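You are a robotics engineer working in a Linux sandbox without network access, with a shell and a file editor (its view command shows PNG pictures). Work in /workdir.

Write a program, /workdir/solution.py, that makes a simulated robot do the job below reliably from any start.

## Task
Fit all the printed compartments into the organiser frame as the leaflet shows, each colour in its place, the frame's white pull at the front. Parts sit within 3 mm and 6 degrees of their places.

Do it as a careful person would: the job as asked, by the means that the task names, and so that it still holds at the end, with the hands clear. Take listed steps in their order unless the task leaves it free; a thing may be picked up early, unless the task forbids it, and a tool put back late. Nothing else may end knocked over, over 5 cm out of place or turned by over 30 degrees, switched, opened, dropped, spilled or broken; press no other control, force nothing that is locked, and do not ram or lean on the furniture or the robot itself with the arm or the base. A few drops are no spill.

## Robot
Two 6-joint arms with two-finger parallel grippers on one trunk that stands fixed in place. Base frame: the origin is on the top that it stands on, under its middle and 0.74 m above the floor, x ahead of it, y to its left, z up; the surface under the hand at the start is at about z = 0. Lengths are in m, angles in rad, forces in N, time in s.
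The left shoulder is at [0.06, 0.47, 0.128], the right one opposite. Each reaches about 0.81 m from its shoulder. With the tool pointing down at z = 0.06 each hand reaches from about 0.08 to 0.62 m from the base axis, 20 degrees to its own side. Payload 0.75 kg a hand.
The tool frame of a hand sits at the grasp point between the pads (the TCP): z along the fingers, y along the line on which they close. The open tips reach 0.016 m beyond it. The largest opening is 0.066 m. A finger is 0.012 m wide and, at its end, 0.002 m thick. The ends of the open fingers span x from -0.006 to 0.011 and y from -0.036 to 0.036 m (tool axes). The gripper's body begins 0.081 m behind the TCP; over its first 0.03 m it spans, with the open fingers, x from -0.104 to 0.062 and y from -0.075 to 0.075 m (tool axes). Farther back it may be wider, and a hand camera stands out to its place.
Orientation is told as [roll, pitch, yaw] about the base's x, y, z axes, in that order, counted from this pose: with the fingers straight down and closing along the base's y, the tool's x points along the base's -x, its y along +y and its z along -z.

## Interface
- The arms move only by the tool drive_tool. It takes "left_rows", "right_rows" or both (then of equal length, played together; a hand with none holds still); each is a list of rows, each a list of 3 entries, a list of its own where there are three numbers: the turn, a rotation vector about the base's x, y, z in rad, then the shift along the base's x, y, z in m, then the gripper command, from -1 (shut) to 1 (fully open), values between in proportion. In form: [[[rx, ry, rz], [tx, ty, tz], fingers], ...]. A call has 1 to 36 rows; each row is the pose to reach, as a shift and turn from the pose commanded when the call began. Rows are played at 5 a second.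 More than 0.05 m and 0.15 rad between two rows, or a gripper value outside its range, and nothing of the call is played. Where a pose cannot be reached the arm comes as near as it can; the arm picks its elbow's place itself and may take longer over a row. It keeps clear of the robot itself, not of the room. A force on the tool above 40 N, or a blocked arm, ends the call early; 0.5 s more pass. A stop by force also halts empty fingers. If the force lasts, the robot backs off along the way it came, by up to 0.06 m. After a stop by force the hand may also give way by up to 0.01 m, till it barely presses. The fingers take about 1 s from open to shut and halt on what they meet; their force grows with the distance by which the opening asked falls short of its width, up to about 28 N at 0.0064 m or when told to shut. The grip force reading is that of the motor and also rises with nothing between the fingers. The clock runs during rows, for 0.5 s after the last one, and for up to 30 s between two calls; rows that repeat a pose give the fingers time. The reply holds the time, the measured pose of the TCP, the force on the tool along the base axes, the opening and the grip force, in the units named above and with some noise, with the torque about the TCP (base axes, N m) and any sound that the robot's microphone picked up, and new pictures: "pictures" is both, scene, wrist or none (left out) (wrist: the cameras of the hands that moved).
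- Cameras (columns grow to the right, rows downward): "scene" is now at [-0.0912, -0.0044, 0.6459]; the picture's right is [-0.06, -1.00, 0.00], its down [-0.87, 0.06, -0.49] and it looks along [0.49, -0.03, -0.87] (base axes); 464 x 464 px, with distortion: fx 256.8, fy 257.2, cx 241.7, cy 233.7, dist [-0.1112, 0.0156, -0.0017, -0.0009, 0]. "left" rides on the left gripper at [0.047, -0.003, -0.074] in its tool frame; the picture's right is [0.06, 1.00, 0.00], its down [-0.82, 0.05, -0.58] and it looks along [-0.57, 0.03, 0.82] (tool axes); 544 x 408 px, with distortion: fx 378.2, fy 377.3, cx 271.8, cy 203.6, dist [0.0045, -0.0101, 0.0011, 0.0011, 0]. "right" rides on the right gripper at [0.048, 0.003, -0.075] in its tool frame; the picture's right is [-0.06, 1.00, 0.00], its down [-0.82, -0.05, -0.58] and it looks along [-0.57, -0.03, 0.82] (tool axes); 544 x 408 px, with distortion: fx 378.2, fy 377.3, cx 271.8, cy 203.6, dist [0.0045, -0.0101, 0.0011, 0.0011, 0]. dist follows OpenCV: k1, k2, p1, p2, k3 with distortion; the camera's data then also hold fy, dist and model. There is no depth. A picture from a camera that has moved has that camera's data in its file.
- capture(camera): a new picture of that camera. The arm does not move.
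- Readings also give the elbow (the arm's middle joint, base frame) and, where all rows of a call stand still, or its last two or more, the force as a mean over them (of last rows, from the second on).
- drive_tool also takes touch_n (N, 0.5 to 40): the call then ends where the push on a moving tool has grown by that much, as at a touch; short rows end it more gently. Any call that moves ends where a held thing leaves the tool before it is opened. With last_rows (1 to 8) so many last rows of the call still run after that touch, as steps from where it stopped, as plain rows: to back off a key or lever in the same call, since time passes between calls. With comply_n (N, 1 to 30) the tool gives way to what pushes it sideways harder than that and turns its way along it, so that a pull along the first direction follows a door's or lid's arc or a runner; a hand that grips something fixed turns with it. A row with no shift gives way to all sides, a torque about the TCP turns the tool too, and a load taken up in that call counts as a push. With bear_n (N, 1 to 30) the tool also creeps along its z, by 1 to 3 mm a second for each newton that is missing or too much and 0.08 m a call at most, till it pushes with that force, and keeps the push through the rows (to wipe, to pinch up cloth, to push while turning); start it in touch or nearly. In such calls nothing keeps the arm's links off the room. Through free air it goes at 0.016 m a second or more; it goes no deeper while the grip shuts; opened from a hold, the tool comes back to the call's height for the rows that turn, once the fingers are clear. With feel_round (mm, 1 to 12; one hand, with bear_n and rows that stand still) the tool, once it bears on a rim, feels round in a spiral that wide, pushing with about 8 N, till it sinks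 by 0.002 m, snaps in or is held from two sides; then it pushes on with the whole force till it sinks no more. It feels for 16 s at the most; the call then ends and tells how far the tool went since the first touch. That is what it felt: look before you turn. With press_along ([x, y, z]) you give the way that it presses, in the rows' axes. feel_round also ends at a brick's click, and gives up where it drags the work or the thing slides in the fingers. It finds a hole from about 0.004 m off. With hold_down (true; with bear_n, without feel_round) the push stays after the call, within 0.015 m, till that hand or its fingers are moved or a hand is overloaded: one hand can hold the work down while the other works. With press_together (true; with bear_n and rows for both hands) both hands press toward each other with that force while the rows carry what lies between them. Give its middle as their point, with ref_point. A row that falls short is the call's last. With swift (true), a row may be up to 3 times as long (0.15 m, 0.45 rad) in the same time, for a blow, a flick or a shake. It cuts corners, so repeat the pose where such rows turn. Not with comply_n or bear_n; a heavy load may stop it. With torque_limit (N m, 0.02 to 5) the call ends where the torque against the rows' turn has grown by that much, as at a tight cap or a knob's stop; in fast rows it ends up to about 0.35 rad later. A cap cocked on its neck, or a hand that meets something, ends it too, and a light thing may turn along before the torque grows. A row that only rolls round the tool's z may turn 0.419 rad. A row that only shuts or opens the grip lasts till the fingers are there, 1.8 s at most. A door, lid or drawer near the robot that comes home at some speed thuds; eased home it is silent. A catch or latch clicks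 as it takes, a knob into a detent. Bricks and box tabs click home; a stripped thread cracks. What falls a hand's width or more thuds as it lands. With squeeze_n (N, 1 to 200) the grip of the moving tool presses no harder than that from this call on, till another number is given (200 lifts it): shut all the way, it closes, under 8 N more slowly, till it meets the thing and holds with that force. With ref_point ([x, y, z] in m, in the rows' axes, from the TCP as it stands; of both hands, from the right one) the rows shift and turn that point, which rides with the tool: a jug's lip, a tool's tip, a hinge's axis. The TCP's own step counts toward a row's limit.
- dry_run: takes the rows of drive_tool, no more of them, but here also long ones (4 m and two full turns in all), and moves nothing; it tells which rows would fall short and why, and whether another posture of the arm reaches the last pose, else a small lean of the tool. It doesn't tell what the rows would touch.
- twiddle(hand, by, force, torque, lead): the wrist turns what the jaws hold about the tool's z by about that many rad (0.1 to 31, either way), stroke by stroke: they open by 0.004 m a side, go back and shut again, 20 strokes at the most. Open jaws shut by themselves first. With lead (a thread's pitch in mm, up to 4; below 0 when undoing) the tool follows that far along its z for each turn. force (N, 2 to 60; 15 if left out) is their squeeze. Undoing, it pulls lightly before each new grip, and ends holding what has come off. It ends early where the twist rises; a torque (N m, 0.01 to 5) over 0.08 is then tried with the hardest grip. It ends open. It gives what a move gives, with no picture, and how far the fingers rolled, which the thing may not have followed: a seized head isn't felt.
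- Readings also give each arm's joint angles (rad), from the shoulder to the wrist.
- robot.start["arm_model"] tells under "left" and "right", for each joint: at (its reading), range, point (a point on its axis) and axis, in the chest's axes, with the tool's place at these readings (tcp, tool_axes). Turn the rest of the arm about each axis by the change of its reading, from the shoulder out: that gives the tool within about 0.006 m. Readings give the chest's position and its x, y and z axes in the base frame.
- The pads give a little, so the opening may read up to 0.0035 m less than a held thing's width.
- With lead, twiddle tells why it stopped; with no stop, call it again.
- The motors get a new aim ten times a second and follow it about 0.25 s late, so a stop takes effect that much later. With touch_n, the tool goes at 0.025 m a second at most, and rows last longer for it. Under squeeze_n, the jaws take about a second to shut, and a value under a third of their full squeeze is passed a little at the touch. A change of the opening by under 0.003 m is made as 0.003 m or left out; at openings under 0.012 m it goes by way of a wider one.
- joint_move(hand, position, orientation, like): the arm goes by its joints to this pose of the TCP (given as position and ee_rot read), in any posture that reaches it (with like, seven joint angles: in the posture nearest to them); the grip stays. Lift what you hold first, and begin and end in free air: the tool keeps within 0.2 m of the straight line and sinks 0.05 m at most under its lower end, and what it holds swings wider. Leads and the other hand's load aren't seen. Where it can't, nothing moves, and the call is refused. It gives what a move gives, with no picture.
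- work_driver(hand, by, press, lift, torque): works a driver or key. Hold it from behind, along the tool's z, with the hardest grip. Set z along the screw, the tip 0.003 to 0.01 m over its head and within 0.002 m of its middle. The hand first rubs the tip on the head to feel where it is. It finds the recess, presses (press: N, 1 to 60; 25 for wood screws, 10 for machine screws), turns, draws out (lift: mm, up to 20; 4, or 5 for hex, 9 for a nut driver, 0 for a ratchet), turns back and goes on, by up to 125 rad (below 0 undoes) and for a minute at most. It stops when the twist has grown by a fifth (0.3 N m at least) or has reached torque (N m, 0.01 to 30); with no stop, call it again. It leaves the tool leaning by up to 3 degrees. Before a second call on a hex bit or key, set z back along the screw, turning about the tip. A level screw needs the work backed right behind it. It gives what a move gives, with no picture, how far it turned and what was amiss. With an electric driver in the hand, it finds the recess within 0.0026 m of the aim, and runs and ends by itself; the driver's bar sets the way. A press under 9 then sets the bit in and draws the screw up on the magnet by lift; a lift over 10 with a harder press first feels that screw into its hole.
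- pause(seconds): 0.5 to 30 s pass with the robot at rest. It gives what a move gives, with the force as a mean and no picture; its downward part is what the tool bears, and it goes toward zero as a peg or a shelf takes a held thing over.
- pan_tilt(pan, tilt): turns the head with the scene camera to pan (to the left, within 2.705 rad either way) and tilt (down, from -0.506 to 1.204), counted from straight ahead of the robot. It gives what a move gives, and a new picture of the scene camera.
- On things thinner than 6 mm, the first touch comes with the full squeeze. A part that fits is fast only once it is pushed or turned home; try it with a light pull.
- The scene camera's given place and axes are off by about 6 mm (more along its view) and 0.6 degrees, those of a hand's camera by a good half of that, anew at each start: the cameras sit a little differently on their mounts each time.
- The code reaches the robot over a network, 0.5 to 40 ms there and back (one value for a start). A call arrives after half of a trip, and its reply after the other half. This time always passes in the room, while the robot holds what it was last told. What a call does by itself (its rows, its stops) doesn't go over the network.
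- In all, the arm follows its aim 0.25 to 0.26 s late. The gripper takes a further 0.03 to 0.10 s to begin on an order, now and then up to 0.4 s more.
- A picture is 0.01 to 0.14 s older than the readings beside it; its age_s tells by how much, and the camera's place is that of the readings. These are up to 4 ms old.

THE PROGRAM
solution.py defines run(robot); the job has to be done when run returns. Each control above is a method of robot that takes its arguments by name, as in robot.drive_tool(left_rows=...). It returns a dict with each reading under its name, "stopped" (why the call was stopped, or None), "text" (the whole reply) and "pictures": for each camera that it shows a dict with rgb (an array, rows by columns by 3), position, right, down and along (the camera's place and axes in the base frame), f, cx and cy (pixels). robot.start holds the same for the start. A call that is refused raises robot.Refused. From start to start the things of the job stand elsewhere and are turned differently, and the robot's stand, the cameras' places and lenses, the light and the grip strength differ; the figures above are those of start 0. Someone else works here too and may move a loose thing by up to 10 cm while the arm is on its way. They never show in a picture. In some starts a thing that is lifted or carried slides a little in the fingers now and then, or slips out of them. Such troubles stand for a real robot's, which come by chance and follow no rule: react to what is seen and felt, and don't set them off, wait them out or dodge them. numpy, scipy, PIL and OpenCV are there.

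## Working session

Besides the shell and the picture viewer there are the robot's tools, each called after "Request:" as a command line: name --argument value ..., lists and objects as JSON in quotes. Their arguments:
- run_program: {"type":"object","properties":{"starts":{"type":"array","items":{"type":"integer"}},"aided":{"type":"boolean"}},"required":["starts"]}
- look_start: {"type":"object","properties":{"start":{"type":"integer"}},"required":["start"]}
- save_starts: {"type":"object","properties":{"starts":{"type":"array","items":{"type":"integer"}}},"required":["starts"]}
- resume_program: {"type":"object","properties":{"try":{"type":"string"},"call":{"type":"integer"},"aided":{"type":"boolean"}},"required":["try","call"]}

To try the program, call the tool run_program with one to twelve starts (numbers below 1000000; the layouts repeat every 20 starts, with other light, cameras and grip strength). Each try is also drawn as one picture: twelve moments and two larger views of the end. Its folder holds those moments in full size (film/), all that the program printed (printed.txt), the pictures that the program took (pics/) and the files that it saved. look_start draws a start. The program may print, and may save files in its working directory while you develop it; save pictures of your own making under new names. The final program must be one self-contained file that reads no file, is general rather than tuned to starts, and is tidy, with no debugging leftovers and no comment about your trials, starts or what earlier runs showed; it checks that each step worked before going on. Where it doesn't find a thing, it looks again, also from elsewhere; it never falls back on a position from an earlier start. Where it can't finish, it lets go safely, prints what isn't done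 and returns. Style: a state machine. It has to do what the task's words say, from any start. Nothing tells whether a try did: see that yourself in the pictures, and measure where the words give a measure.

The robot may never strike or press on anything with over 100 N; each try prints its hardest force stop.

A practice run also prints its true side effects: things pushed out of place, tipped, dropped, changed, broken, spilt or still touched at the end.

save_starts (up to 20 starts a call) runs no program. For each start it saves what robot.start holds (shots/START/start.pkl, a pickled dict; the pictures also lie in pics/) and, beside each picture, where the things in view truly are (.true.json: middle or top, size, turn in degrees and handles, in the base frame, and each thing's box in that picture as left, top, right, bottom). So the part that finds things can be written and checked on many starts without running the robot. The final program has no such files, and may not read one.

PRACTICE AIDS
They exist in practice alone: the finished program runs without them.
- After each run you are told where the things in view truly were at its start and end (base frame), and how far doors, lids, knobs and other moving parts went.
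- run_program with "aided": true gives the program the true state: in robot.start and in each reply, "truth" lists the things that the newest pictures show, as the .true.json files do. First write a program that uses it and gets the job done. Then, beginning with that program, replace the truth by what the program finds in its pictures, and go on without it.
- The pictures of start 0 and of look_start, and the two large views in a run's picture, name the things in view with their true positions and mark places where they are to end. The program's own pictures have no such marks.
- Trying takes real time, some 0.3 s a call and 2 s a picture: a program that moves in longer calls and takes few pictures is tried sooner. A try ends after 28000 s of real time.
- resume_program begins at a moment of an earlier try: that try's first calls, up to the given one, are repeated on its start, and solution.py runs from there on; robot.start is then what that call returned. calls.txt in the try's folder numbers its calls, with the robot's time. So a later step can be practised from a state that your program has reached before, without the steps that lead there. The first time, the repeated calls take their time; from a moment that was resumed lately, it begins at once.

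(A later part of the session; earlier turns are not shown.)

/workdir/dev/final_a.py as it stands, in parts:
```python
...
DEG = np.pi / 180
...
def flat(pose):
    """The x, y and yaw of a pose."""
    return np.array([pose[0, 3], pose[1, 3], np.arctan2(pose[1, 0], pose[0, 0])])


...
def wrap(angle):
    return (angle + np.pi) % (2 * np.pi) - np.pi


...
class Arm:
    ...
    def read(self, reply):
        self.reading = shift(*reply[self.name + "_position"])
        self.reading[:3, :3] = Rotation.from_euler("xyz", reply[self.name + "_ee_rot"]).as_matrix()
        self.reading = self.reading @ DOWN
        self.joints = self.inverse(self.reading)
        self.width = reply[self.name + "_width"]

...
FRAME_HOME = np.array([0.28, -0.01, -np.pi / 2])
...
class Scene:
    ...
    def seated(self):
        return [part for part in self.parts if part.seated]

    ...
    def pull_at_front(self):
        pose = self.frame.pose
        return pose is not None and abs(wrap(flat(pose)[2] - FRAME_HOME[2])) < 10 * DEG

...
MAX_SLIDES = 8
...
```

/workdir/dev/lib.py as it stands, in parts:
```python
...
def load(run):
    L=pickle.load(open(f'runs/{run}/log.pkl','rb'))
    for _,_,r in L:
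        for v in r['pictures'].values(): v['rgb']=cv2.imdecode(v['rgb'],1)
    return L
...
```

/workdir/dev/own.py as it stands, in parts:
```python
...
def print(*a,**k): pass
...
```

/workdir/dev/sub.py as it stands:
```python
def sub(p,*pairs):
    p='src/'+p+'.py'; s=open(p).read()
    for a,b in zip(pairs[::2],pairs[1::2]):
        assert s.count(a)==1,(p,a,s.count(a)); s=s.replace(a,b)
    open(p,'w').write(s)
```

```bash
cd /workdir && sed -n 1520,1915p solution.py
```

```text
                    seen = arm.learn(picture, self.scene.frame, seen, 0.0)
                arm.frame = seen
                return
        raise Setback("the frame is not where it was")

    def overlook_frame(self, arm):
        """Looks at the whole frame with an empty hand. Returns the picture."""
        scene, pose = self.scene, self.frame_pose(arm)
        heading = np.arctan2(*(pose[:2, 3] - arm.shoulder[:2])[::-1])
        heading += (0, 45, -45)[self.setbacks % 3] * DEG
        arm.opening = FULL_OPENING
        picture = self.travel(arm, viewpoint(arm, pose[:3, 3], 0.27, heading, scene.surroundings()),
                              look=True)
        pose, _ = picture.search(scene.frame_likeness(picture), scene.frame.body + scene.contents(),
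                                 pose, 60 * MM, 8 * DEG)
        for _ in range(2):
            pose = picture.fit(*scene.frame_model(pose), pose, sigmas(3, (7, 7, 10))).motion @ pose
        self.sight_frame(arm, picture, pose)
        arm.offset = shift(*(arm.frame - scene.frame.pose)[:2, 3])
        arm.neutral = picture.neutral
        return picture

    def fit_part(self, picture, pose, *spreads, pivot=None, part=None):
        """Fits the part's edges near a pose, with one spread after the other till it is good."""
        part = part or self.part
        pivot = pose @ shift(z=PART_HEIGHT) if pivot is None else pivot
        blockers = self.scene.frame_model(self.frame_pose(self.arm))[1]
        fit = Fit(np.eye(4))
        for sigma in spreads:
            wider = picture.fit(*part.model(pose), pivot, sigma, blockers)
            if not fit.good(0.6) or wider.good(fit.support + 0.05):
                fit = wider
            if fit.good(0.8):
                break
        return fit.motion @ pose, fit

    def outline_agrees(self, picture, pose):
        """Whether the part's colour lies where the pose has it, and not a cell farther on."""
        score = self.scene.part_likeness(picture, self.part, self.frame_pose(self.arm))
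        best, match = picture.search(score, self.part.core, pose, 55 * MM, 0)
        return match < 0.25 or norm((best - pose)[:2, 3]) < 15 * MM

    def sight_part(self, picture, pose, *spreads):
        """Finds the loose part near a pose in the hand's picture. Tells whether it did."""
        pose, fit = self.fit_part(picture, pose, *spreads)
        if not fit.good(0.6) or not self.outline_agrees(picture, pose):
            return False
        if fit.complete() and tilt(pose) < 6 * DEG and self.frame_gap(pose) > 0:
            pose = self.arm.learn(picture, self.part, pose, self.part.pose[2, 3])
        self.seen = pose
        return True

    def locate(self, picture, rough):
        """Finds the loose part around a rough pose, standing or else in whatever way it fell."""
        part = self.part
        score = self.scene.part_likeness(picture, part, self.arm.frame)
        pose, match = picture.search(score, part.core, rough, 70 * MM, np.pi / len(part.symmetries))
        if match < 0.25:
            if self.frame_gap(rough) > 0:
                raise Setback(f"the {part.colour} part is not where it was")
            pose = rough
        levels = [self.fit_part(picture, picture.on_level(pose, level), sigmas((1.5, 1.5, 3), 3))
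                  for level in (0, BOARD_HEIGHT)]
        standing, _ = max(levels, key=lambda pair: pair[1].support)
        if self.sight_part(picture, standing, sigmas(1.5, 2.5), sigmas(4, 7)):
            return True

        def merit(pose, fit):
            covered = picture.covered(part.core.at(pose)) & (picture.clear > 0)
            return fit.support * fit.count ** 0.15 * max(score[covered].sum(), 0)

        guesses = [picture.search(score, part.core, guess, 35 * MM, np.pi / 4)
                   for guess in fallen_poses(part, pose[:3, 3])]
        poses = [guess for guess, _ in sorted(guesses, key=lambda pair: -pair[1])]
        for count, sigma in ((48, sigmas(7, 7)), (16, sigmas(4, 5)), (4, sigmas(2, 3))):
            fits = [self.fit_part(picture, pose, sigma) for pose in poses[:count]]
            fits.sort(key=lambda pair: -merit(*pair))
            poses = [pose for pose, _ in fits]
        return fits[0][1].good(0.7) and self.sight_part(picture, poses[0], sigmas(2, 3))

    def frame_gap(self, pose):
        """How far the part at that pose is from the frame's outline; negative within it."""
        outline = apply(pose, self.part.corners) * (1, 1, 0) + (0, 0, FRAME_HEIGHT / 2)
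        return self.scene.frame.body.at(self.frame_pose(self.arm)).distance(outline).min()

    def seat_offset(self, picture, pose):
        """Finds the frame beside the part at that pose. Returns the part's pose in its slot."""
        arm = self.arm
        in_hand = inv(arm.pose) @ pose
        self.sight_frame(arm, picture, blockers=self.part.walls.at(pose))
        return inv(arm.frame @ self.part.slot) @ arm.pose @ in_hand

    def sight_held(self, picture):
        """Finds the held part in the hand's picture."""
        self.check_grip()
        tool = self.arm.pose
        pose, fit = self.fit_part(picture, tool @ self.held, sigmas((1, 2, 1), (2, 1, 2)),
                                  sigmas((3, 10, 3), (7, 2, 7)), pivot=tool @ shift(*PAD))
        if not fit.good(0.55):
            raise Setback(f"the {self.part.colour} part has shifted in the fingers")
        self.held = inv(tool) @ pose

    def sight_slot(self, picture):
        """Finds the held part and the frame. Returns the part's offset from its seat."""
        self.sight_held(picture)
        return inv(self.grasp.symmetry) @ self.seat_offset(picture, self.arm.pose @ self.held)

    def all_seated(self, overview):
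        """Checks the fitted parts in a picture of the whole frame. Those in doubt become loose."""
        seated = self.scene.seated()
        for part in seated:
            part.seated, part.pose = False, self.scene.frame.pose @ part.slot
            slot = self.arm.frame @ part.slot
            pose, fit = self.fit_part(overview, slot, sigmas(1, 1.5), part=part)
            part.seated = (fit.count == 0  # it is hidden
                           or fit.support > 0.45 and sits_well(part, inv(slot) @ pose, 3.5 * MM))
        return all(part.seated for part in seated)

    def neighbours(self, picture):
        """All that is around the part, placed by the hand's picture where that shows it."""
        arm, scene = self.arm, self.scene
        nudge = (self.seen - arm.offset @ self.part.pose)[:2, 3]
        offset = shift(*nudge * (norm(nudge) < 35 * MM)) @ arm.offset
        boxes = TABLE + scene.tray().at(arm.frame)
        boxes += (scene.fixtures() + scene.board_boxes()).at(offset)
        for other in scene.others(self.part):
            pose = offset @ other.pose
            if norm((pose - self.seen)[:2, 3]) < 0.15 and other.colour != self.part.colour:
                score = scene.part_likeness(picture, other, arm.frame)
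                seen, match = picture.search(score, other.core, pose, 25 * MM, 10 * DEG)
                pose = seen if match > 0.55 else pose
            boxes += other.body.at(pose)
        return boxes

    # Planning

    def over_slot(self, offset):
        """The tool's pose that has the held part at that offset from its seat."""
        return self.slot_pose() @ offset @ inv(self.held)

    def plan(self, arm, pose, obstacles):
        """The arm's best way to take the part from that pose to its slot, or None."""
        frame = self.frame_pose(arm)
        around_slot = self.scene.tray().at(frame) + self.scene.fixtures().at(arm.offset)
        return plan_grasp(arm, self.part, pose, frame, obstacles, around_slot)

    def plan_by_survey(self, pose):
        """The best way to take the part to its slot from a pose in the head camera's view."""
        scene = self.scene
        obstacles = scene.surroundings(self.part) + scene.tray().at(scene.frame.pose)
        grasps = [self.plan(arm, arm.offset @ pose, obstacles.at(arm.offset)) for arm in self.arms]
        return min(filter(None, grasps), key=lambda grasp: grasp.cost, default=None)

    def in_frame(self, part):
        if part.pose is None:
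            return False
        return (np.abs(inv(self.scene.frame.pose) @ part.pose)[:2, 3] < FRAME_HALF + 10 * MM).all()

    def frame_astray(self, tolerance):
        """Whether the frame is turned, or that far from a better place that it can slide to."""
        scene, home = self.scene, FRAME_HOME[:2]
        now = scene.frame.pose[:2, 3]
        best = plan_slide(scene.frame, scene.surroundings())[-1][:2, 3]
        better = norm(best - home) < norm(now - home) and norm(best - now) > tolerance
        return better or not scene.pull_at_front()

    def plan_rest(self):
        """A free place for the held part, best one that it can go on from, and the tool's pose."""
        arm, part, scene = self.arm, self.part, self.scene
        tray = (scene.frame.halo + scene.contents()).at(scene.frame.pose)
        obstacles = scene.obstacles(part) + tray
        solids = TABLE + (obstacles + scene.board_boxes()).at(arm.offset)
        near = arm.shoulder[:2] + (0.25, -0.12 * arm.side)
        choices = []
        for x, y, yaw in free_places(part, obstacles, scene.board_boxes(), near):
            place = planar(x, y, yaw, scene.level_at((x, y)))
            tool = plan_set_down(arm, part, self.held, arm.offset @ place, solids)
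            if tool is not None:
                if self.plan_by_survey(place):
                    return place, tool
                choices.append((place, tool))
            if len(choices) == 20:
                break
        if not choices:
            raise Setback(f"there is no room to set the {part.colour} part down")
        return choices[0]

    # States

    def survey(self):
        """Parks both arms and finds everything with the head camera."""
        scene = self.scene
        self.clear_hands()
        for arm in self.arms:
            arm.frame = None
            if not arm.calibrated and not self.holding(arm):
                arm.set_fingers(FULL_OPENING)
                arm.picture()
        hidden = [points for arm in self.arms for points in arm.outlines()]
        wanted = [scene.frame] + scene.loose()
        if self.holding(self.arm):
            hidden.append(apply(self.arm.pose @ self.held, self.part.corners))
            wanted.remove(self.part)
        for pan, nod in HEAD_POSES:
            shot = self.robot.pan_tilt(pan=pan, tilt=nod)["pictures"]["scene"]
            wanted = scene.update(Picture(shot, camera_pose(shot), hidden, scene.neutral), wanted)
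            if not wanted:
                break
        for arm in self.arms:
            arm.wall = max(arm.side * scene.ends)
        if scene.frame in wanted:
            raise Setback("the frame is not in sight")
        return self.set_down if self.holding(self.arm) else self.choose

    def choose(self):
        """Picks the next part in the leaflet's order, and the arm for it."""
        scene = self.scene
        waiting = [part for part in scene.loose() if part.attempts < MAX_ATTEMPTS]
        if not waiting or any(self.in_frame(part) for part in scene.loose() if part not in waiting):
            return self.withdraw if self.inspected or not scene.seated() else self.inspect
        self.part = part = next(filter(self.in_frame, waiting), waiting[0])
        if part.pose is None:
            part.attempts += 1
            raise Setback(f"the {part.colour} part is not in sight")
        self.grasp = self.plan_by_survey(part.pose)
        if self.slides < MAX_SLIDES and not self.in_frame(part):
            if self.frame_astray(60 * MM if self.grasp and scene.seated() else 22 * MM):
                return self.slide_frame
        part.attempts += 1
        self.arm = self.grasp.arm if self.grasp else self.arms[int(part.pose[1, 3] < 0)]
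        if part.attempts in (3, 5) and abs(part.pose[1, 3]) < 0.1:
            self.arm = next(arm for arm in self.arms if arm is not self.arm)
        if self.arm.frame is None:
            overview = self.overlook_frame(self.arm)
            if not any(map(self.in_frame, scene.loose())) and not self.all_seated(overview):
                part.attempts -= 1
                return self.choose
        return self.approach

    def slide_frame(self):
        """Pinches the frame's wall and slides it within reach of both arms, pull to the front."""
        scene = self.scene
        self.slides += 1
        way = plan_slide(scene.frame, scene.surroundings())
        arm, grip, count = plan_pinch(self.arms, way, scene.contents() + scene.frame.pull,
                                      scene.surroundings())
        if arm is None:
            return self.choose
        self.arm = arm
        self.overlook_frame(arm)
        arm.opening = PINCH_OPENING
        self.sight_frame(arm, self.travel(arm, raised(arm.frame @ grip, 70 * MM), look=True))
        self.sight_frame(arm, arm.move(raised(arm.frame @ grip, 35 * MM), look=True))
        pinch = arm.frame @ grip
        arm.move(pinch, stride=10 * MM, free=False)
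        if (arm.pose - pinch)[2, 3] > 7 * MM:
            raise Setback("the fingers did not get down over the frame's wall")
        arm.set_fingers(0.0)
        if not 2 * MM < arm.width < 9 * MM:
            raise Setback("the fingers missed the frame's wall")
        bias = planar(*flat(pinch @ inv(grip))) @ inv(way[0])
        arm.drag(*(bias @ place @ grip for place in way[1:count]))
        arm.set_fingers(PINCH_OPENING)
        return self.survey

    def approach(self):
        """Looks at the part from above, from other sides if need be, and settles the grasp."""
        arm, part = self.arm, self.part
        rough = arm.offset @ part.pose
        heading = flat(rough @ self.grasp.grip @ DOWN)[2] if self.grasp else 0.0
        arm.opening, ups = FULL_OPENING, []
        for swing in np.array([0, 1, 2, -1]) * np.pi / 2 + (part.attempts - 1) * 0.7:
            view = viewpoint(arm, (rough @ shift(z=PART_HEIGHT))[:3, 3], 0.2, heading + swing,
                             self.scene.surroundings())
            picture = self.travel(arm, view, look=True)
            if self.locate(picture, rough):
                if tilt(self.seen) < TIPPED or any(up @ self.seen[:3, 2] > 0.97 for up in ups):
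                    break
                ups.append(self.seen[:3, 2])  # how a part lies is told by two views that agree
        else:
            raise Setback(f"the {part.colour} part is not where it was")
        if norm((self.seen - arm.frame @ part.slot)[:3, 3]) < 15 * MM:
            in_hand = inv(arm.pose) @ self.seen
            if sits_well(part, self.seat_offset(picture, self.seen)):
                part.seated = True
                return self.choose
            self.seen = arm.pose @ in_hand
        obstacles = self.neighbours(picture)
        due = next(p for p in self.scene.loose() if p is part or p.attempts < MAX_ATTEMPTS)
        self.grasp = (part is due and self.plan(arm, self.seen, obstacles)
                      or plan_rescue(arm, part, self.seen, obstacles))
        if not self.grasp:
            raise Setback(f"the {arm.name} hand finds no grip on the {part.colour} part")
        return self.grip

    def grip(self):
        """Goes down around the part and shuts the fingers."""
        arm, part, grip = self.arm, self.part, self.grasp.grip
        arm.opening = self.grasp.opening
        above = drawn_back(self.seen @ grip, GRIP_DEPTH + 17 * MM)
        picture = arm.move(raised(above, 25 * MM), above, look=True)
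        if not self.sight_part(picture, self.seen, sigmas(1.5, 3), sigmas(3, 6)):
            raise Setback(f"the {part.colour} part is not where it was")
        goal = self.seen @ grip
        if norm((inv(goal) @ arm.pose)[:2, 3]) > 2.5 * MM:
            arm.move(drawn_back(goal, GRIP_DEPTH + 7 * MM), stride=10 * MM)
        arm.move(goal, stride=10 * MM, free=False)
        if (inv(goal) @ arm.pose)[2, 3] < -6 * MM:
            raise Setback(f"the fingers did not get down around the {part.colour} part")
        arm.set_fingers(0.0)
        miss = to_twist(inv(goal) @ arm.pose) * (0, 1, 0, 1, 0, 1)
        self.held = inv(grip @ from_twist(miss))
        self.check_grip()
        return self.set_down if self.grasp.symmetry is None else self.carry

    def carry(self):
        """Takes the part over its place."""
        self.part.pose = self.scene.frame.pose @ self.part.slot
        goal = self.over_slot(shift(z=CARRY_LEVEL - FRAME_FLOOR))
        self.sight_slot(self.travel(self.arm, goal, look=True))
        return self.insert

    def insert(self):
        """Lines the part up just above its neighbours' rims and brings it in between them."""
        arm, part = self.arm, self.part
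        *tilted, straight = entry_ways(part, part.slot @ self.grasp.symmetry, self.scene.contents())
        ways = [way for way in tilted if arm.reaches(*map(self.over_slot, way))] or [straight]
        for attempt in range(6):
            hover, *way = ways[attempt % len(ways)]
            for _ in range(4):
                offset = self.sight_slot(arm.ease(self.over_slot(hover)))
                if corner_miss(part, inv(hover) @ offset)[0] < 1.8 * MM / np.sqrt(1 + attempt):
                    break
            arm.move(*map(self.over_slot, way), stride=3 * MM, free=False)
            if (arm.pose - self.over_slot(way[-1]))[2, 3] < 5 * MM:
                return self.lower
            arm.move(self.over_slot(straight[0]), stride=10 * MM, free=False)
        raise Setback(f"the {part.colour} part catches on a rim")

    def lower(self):
        """Lowers the part onto its seat, or as far as the fingers can go."""
        arm, part = self.arm, self.part
        stop = release_height(self.slot_pose(), inv(self.held), self.scene.tray().at(arm.frame))
        drift = np.zeros(2)
        for _ in range(4 if stop < np.inf else 0):
            above, goal = (self.over_slot(shift(*-drift, level))
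                           for level in (ENTRY_LEVEL, stop or -3 * MM))
            picture = arm.move(above, above, goal, stride=6 * MM, free=False, look=True)
            offset = self.sight_slot(picture)
            if corner_miss(part, offset)[0] < 2.5 * MM and offset[2, 3] < stop + 5 * MM:
                return self.release
            drift += 0.7 * offset[:2, 3]
        raise Setback(f"the {part.colour} part does not go into its place")

    def release(self):
        """Lets go, rises and checks that the part has sunk into its seat."""
        arm, part = self.arm, self.part
        self.let_go(arm)
        self.inspected = False
        picture = arm.move(*self.lifted(arm) or [arm.pose], stride=15 * MM, look=True)
        pose, fit = self.fit_part(picture, self.slot_pose(), sigmas(1.5, 3))
        part.seated = (fit.good(0.55) and self.outline_agrees(picture, pose)
                       and sits_well(part, self.seat_offset(picture, pose)))
        return self.choose

    def set_down(self):
        """Stands the held part on a free spot, from where it can be taken anew."""
        arm, part = self.arm, self.part
        lift = self.lifted(arm)
        if lift:
            self.sight_held(arm.move(*lift, stride=15 * MM, look=True))
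        part.pose, tool = self.plan_rest()
        self.travel(arm, raised(tool, CARRY_LEVEL - FRAME_FLOOR))
        arm.move(raised(tool, 20 * MM))
        arm.move(raised(tool, -4 * MM), stride=8 * MM, free=False)
        self.let_go(arm)
        return self.survey

    def inspect(self):
        """Looks over the filled frame, and sends the parts that it doubts to a closer look."""
        self.inspected = True
        self.all_seated(self.overlook_frame(self.arm))
        return self.choose

    def withdraw(self):
        """Lets go of all and takes the hands clear."""
        if self.holding(self.arm):
            arm = self.arm
            lowest = apply(arm.pose @ self.held, self.part.corners)[:, 2].min()
            arm.move(raised(arm.pose, -lowest), stride=10 * MM, free=False)
            self.let_go(arm)
        self.clear_hands()


def run(robot):
    Job(robot).run()
```

View /workdir/runs/026_start200/film.png

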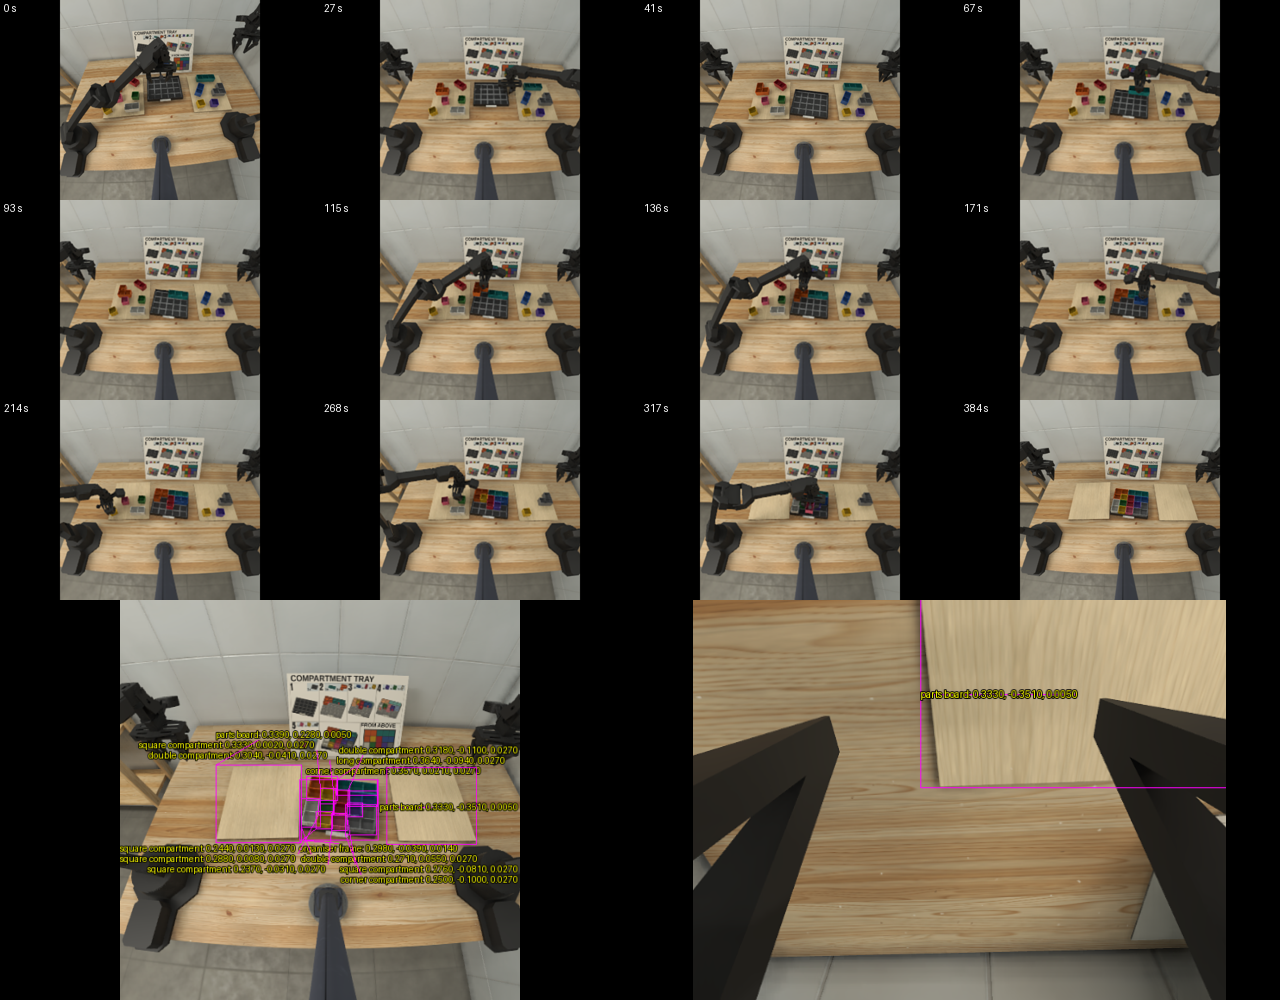

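```bash
cd /workdir && ls; ls shots | head -30; python3 - <<'E'
import json,glob
for s in range(20):
    fs=glob.glob(f'shots/{s}/**/*scene*.true.json',recursive=True)
    if not fs: continue
    d=json.load(open(fs[0]))
    th=d if isinstance(d,list) else d.get('things',d)
    for t in th:
        if 'frame' in str(t.get('name','')): print(s,t)
E
```

```text
dev
pics
runs
shots
solution.py
src
start0
0
1
10
11
12
13
14
15
16
17
18
19
2
3
4
5
6
7
8
9
0 {'name': 'organiser frame', 'centre': [0.376, -0.045, 0.014], 'size': [0.236, 0.203, 0.028], 'yaw': -90.0, 'tilt': 0, 'foot_top_z': [0.0, 0.028], 'box': [208, 174, 290, 233]}
1 {'name': 'organiser frame', 'centre': [0.367, 0.076, 0.014], 'size': [0.236, 0.203, 0.028], 'yaw': -92.0, 'tilt': 0, 'foot_top_z': [0.0, 0.028], 'box': [198, 198, 276, 257]}
2 {'name': 'organiser frame', 'centre': [0.419, 0.067, 0.014], 'size': [0.236, 0.203, 0.028], 'yaw': -9.0, 'tilt': 0, 'foot_top_z': [0.0, 0.028], 'box': [203, 223, 275, 292]}
3 {'name': 'organiser frame', 'centre': [0.372, -0.054, 0.014], 'size': [0.236, 0.203, 0.028], 'yaw': -99.0, 'tilt': 0, 'foot_top_z': [0.0, 0.028], 'box': [194, 243, 281, 304]}
4 {'name': 'organiser frame', 'centre': [0.345, 0.041, 0.014], 'size': [0.236, 0.203, 0.028], 'yaw': -94.0, 'tilt': 0, 'foot_top_z': [0.0, 0.028], 'box': [194, 144, 278, 208]}
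5 {'name': 'organiser frame', 'centre': [0.405, -0.015, 0.014], 'size': [0.236, 0.203, 0.028], 'yaw': -90.0, 'tilt': 0, 'foot_top_z': [0.0, 0.028], 'box': [202, 242, 288, 300]}
6 {'name': 'organiser frame', 'centre': [0.398, 0.02, 0.014], 'size': [0.236, 0.203, 0.028], 'yaw': -89.0, 'tilt': 0, 'foot_top_z': [0.0, 0.028], 'box': [196, 186, 288, 247]}
7 {'name': 'organiser frame', 'centre': [0.387, -0.065, 0.014], 'size': [0.236, 0.203, 0.028], 'yaw': -96.0, 'tilt': 0, 'foot_top_z': [0.0, 0.028], 'box': [199, 176, 289, 237]}
8 {'name': 'organiser frame', 'centre': [0.383, 0.032, 0.014], 'size': [0.236, 0.203, 0.028], 'yaw': -93.0, 'tilt': 0, 'foot_top_z': [0.0, 0.028], 'box': [186, 200, 279, 267]}
9 {'name': 'organiser frame', 'centre': [0.36, -0.008, 0.014], 'size': [0.236, 0.203, 0.028], 'yaw': -98.0, 'tilt': 0, 'foot_top_z': [0.0, 0.028], 'box': [200, 222, 296, 294]}
10 {'name': 'organiser frame', 'centre': [0.355, -0.081, 0.014], 'size': [0.236, 0.203, 0.028], 'yaw': -87.0, 'tilt': 0, 'foot_top_z': [0.0, 0.028], 'box': [198, 236, 296, 310]}
11 {'name': 'organiser frame', 'centre': [0.373, 0.063, 0.014], 'size': [0.236, 0.203, 0.028], 'yaw': -87.0, 'tilt': 0, 'foot_top_z': [0.0, 0.028], 'box': [208, 206, 284, 262]}
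12 {'name': 'organiser frame', 'centre': [0.411, 0.087, 0.014], 'size': [0.236, 0.203, 0.028], 'yaw': -91.0, 'tilt': 0, 'foot_top_z': [0.0, 0.028], 'box': [189, 219, 276, 282]}
13 {'name': 'organiser frame', 'centre': [0.347, 0.036, 0.014], 'size': [0.236, 0.203, 0.028], 'yaw': -100.0, 'tilt': 0, 'foot_top_z': [0.0, 0.028], 'box': [188, 237, 273, 301]}
14 {'name': 'organiser frame', 'centre': [0.366, 0.031, 0.014], 'size': [0.236, 0.203, 0.028], 'yaw': -94.0, 'tilt': 0, 'foot_top_z': [0.0, 0.028], 'box': [198, 175, 275, 231]}
15 {'name': 'organiser frame', 'centre': [0.381, 0.071, 0.014], 'size': [0.236, 0.203, 0.028], 'yaw': -85.0, 'tilt': 0, 'foot_top_z': [0.0, 0.028], 'box': [211, 243, 286, 297]}
16 {'name': 'organiser frame', 'centre': [0.411, -0.021, 0.014], 'size': [0.236, 0.203, 0.028], 'yaw': -100.0, 'tilt': 0, 'foot_top_z': [0.0, 0.028], 'box': [198, 166, 278, 222]}
17 {'name': 'organiser frame', 'centre': [0.315, 0.076, 0.014], 'size': [0.236, 0.203, 0.028], 'yaw': -92.0, 'tilt': 0, 'foot_top_z': [0.0, 0.028], 'box': [198, 210, 284, 276]}
18 {'name': 'organiser frame', 'centre': [0.371, 0.0, 0.014], 'size': [0.236, 0.203, 0.028], 'yaw': 180.0, 'tilt': 0, 'foot_top_z': [0.0, 0.028], 'box': [186, 227, 264, 304]}
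19 {'name': 'organiser frame', 'centre': [0.312, -0.009, 0.014], 'size': [0.236, 0.203, 0.028], 'yaw': -91.0, 'tilt': 0, 'foot_top_z': [0.0, 0.028], 'box': [196, 185, 286, 249]}
```

```bash
cd /workdir && grep -n "FRAME_HOME" solution.py; for s in 200 201 202 203 204 205 206 207 208 209; do echo "== $s"; cat runs/026_start$s/printed.txt | head -20; done; sed -n 1,30p runs/026_start200/calls.txt
```

```text
903:FRAME_HOME = np.array([0.28, -0.01, -np.pi / 2])
1143:    sweep = wrap(FRAME_HOME[2] - yaw)
1160:    astray = np.hypot(xs[:, None] - FRAME_HOME[0], ys - FRAME_HOME[1]) / MM
1230:        return pose is not None and abs(wrap(flat(pose)[2] - FRAME_HOME[2])) < 10 * DEG
1680:        scene, home = self.scene, FRAME_HOME[:2]
== 200
grip: the orange part is not where it was
All compartments are fitted.
== 201
slide_frame: the frame is not where it was
All compartments are fitted.
== 202
grip: the blue part is not where it was
All compartments are fitted.
== 203
All compartments are fitted.
== 204
All compartments are fitted.
== 205
carry: the right arm stopped: stopped in row 6 (right hand): the held thing left the tool; the commanded pose is now the measured one
All compartments are fitted.
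== 206
All compartments are fitted.
== 207
All compartments are fitted.
== 208
carry: the right arm stopped: stopped in row 5 (right hand): the held thing left the tool; the commanded pose is now the measured one
grip: the blue part is not where it was
All compartments are fitted.
== 209
All compartments are fitted.
1 4.1 s drive_tool
2 5.9 s drive_tool
3 6.8 s drive_tool
4 6.8 s capture
5 8.1 s drive_tool
6 8.1 s capture
7 9.9 s pan_tilt
8 20.7 s drive_tool
9 24.2 s drive_tool
10 25.4 s drive_tool
11 26.9 s drive_tool
12 28.3 s drive_tool
13 33.0 s drive_tool
14 34.0 s drive_tool
15 34.9 s drive_tool
16 36.0 s drive_tool
17 39.9 s drive_tool
18 40.9 s pan_tilt
19 47.5 s drive_tool
20 51.3 s drive_tool
21 53.2 s drive_tool
22 54.2 s drive_tool
23 55.5 s drive_tool
24 57.3 s drive_tool
25 60.5 s drive_tool
26 62.5 s drive_tool
27 64.8 s drive_tool
28 66.8 s drive_tool
29 69.0 s drive_tool
30 71.2 s drive_tool
```

```bash
cd /workdir && ls src && cat dev/sub.py && grep -n "pull_at_front" src/*.py && sed -n 895,912p solution.py
```

```text
a_geometry.py
b_vision.py
c_arm.py
d_plan.py
e_scene.py
f_job.py
def sub(p,*pairs):
    p='src/'+p+'.py'; s=open(p).read()
    for a,b in zip(pairs[::2],pairs[1::2]):
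        assert s.count(a)==1,(p,a,s.count(a)); s=s.replace(a,b)
    open(p,'w').write(s)
src/e_scene.py:26:    def pull_at_front(self):
src/f_job.py:50:        if not self.scene.pull_at_front():
src/f_job.py:285:        return better or not scene.pull_at_front()
# The tilt, the shift towards the wall and the level, by which a part enters a tight place.
TILTED_ENTRY = [(14 * DEG, -2 * MM, HOVER_LEVEL), (14 * DEG, -2 * MM, 29.5 * MM),
                *np.linspace((14 * DEG, 2 * MM, 27 * MM), (0, 2 * MM, ENTRY_LEVEL), 12)]
LEANS = np.array([0, 8, -8, 16, -16, 24, -24]) * DEG
MAX_SLANT = 52 * DEG  # of the tool, from the vertical
CAMERA_PLACE = np.array([48, 0, -75]) * MM  # roughly, in the tool frame
CAMERA_SIGHT = np.array([-0.52, 0, 0.85])
VIEW_SPOTS = np.array([(-10, 45, 0), (-10, -45, 0), (60, 0, 0), (100, 0, 0), (125, 0, 0)]) * MM
FRAME_HOME = np.array([0.28, -0.01, -np.pi / 2])


def fingertips_at(x, y, z, yaw, lean=0.0):
    """The tool's pose with its fingertips at a point, leaning about the line they close on."""
    return planar(x, y, yaw, z) @ turn(1, lean) @ DOWN @ shift(*-PAD)


def raised(pose, height):
    return shift(z=height) @ pose
```

```bash
cd /workdir && python3 - <<'E'
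exec(open('dev/sub.py').read())
sub('e_scene', '''    def pull_at_front(self):
        pose = self.frame.pose
        return pose is not None and abs(wrap(flat(pose)[2] - FRAME_HOME[2])) < 10 * DEG
''','''    def pull_at_front(self, tolerance=10 * DEG):
        pose = self.frame.pose
        return pose is not None and abs(wrap(flat(pose)[2] - FRAME_HOME[2])) < tolerance
''')
sub('f_job', '''        return better or not scene.pull_at_front()
''','''        if scene.seated() or self.slides >= MAX_SLIDES // 2:
            return better or not scene.pull_at_front()
        return better or not scene.pull_at_front(4 * DEG)  # an empty frame is easily set square
''')
E
cat src/[a-z]_*.py > solution.py && python3 -c "import ast;ast.parse(open('solution.py').read())" && awk 'length>100' solution.py | wc -l && diff dev/final_a.py solution.py
```

```text
0
1228c1228
<     def pull_at_front(self):
---
>     def pull_at_front(self, tolerance=10 * DEG):
1230c1230
<         return pose is not None and abs(wrap(flat(pose)[2] - FRAME_HOME[2])) < 10 * DEG
---
>         return pose is not None and abs(wrap(flat(pose)[2] - FRAME_HOME[2])) < tolerance
1684c1684,1686
<         return better or not scene.pull_at_front()
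---
>         if scene.seated() or self.slides >= MAX_SLIDES // 2:
>             return better or not scene.pull_at_front()
>         return better or not scene.pull_at_front(4 * DEG)  # an empty frame is easily set square
```

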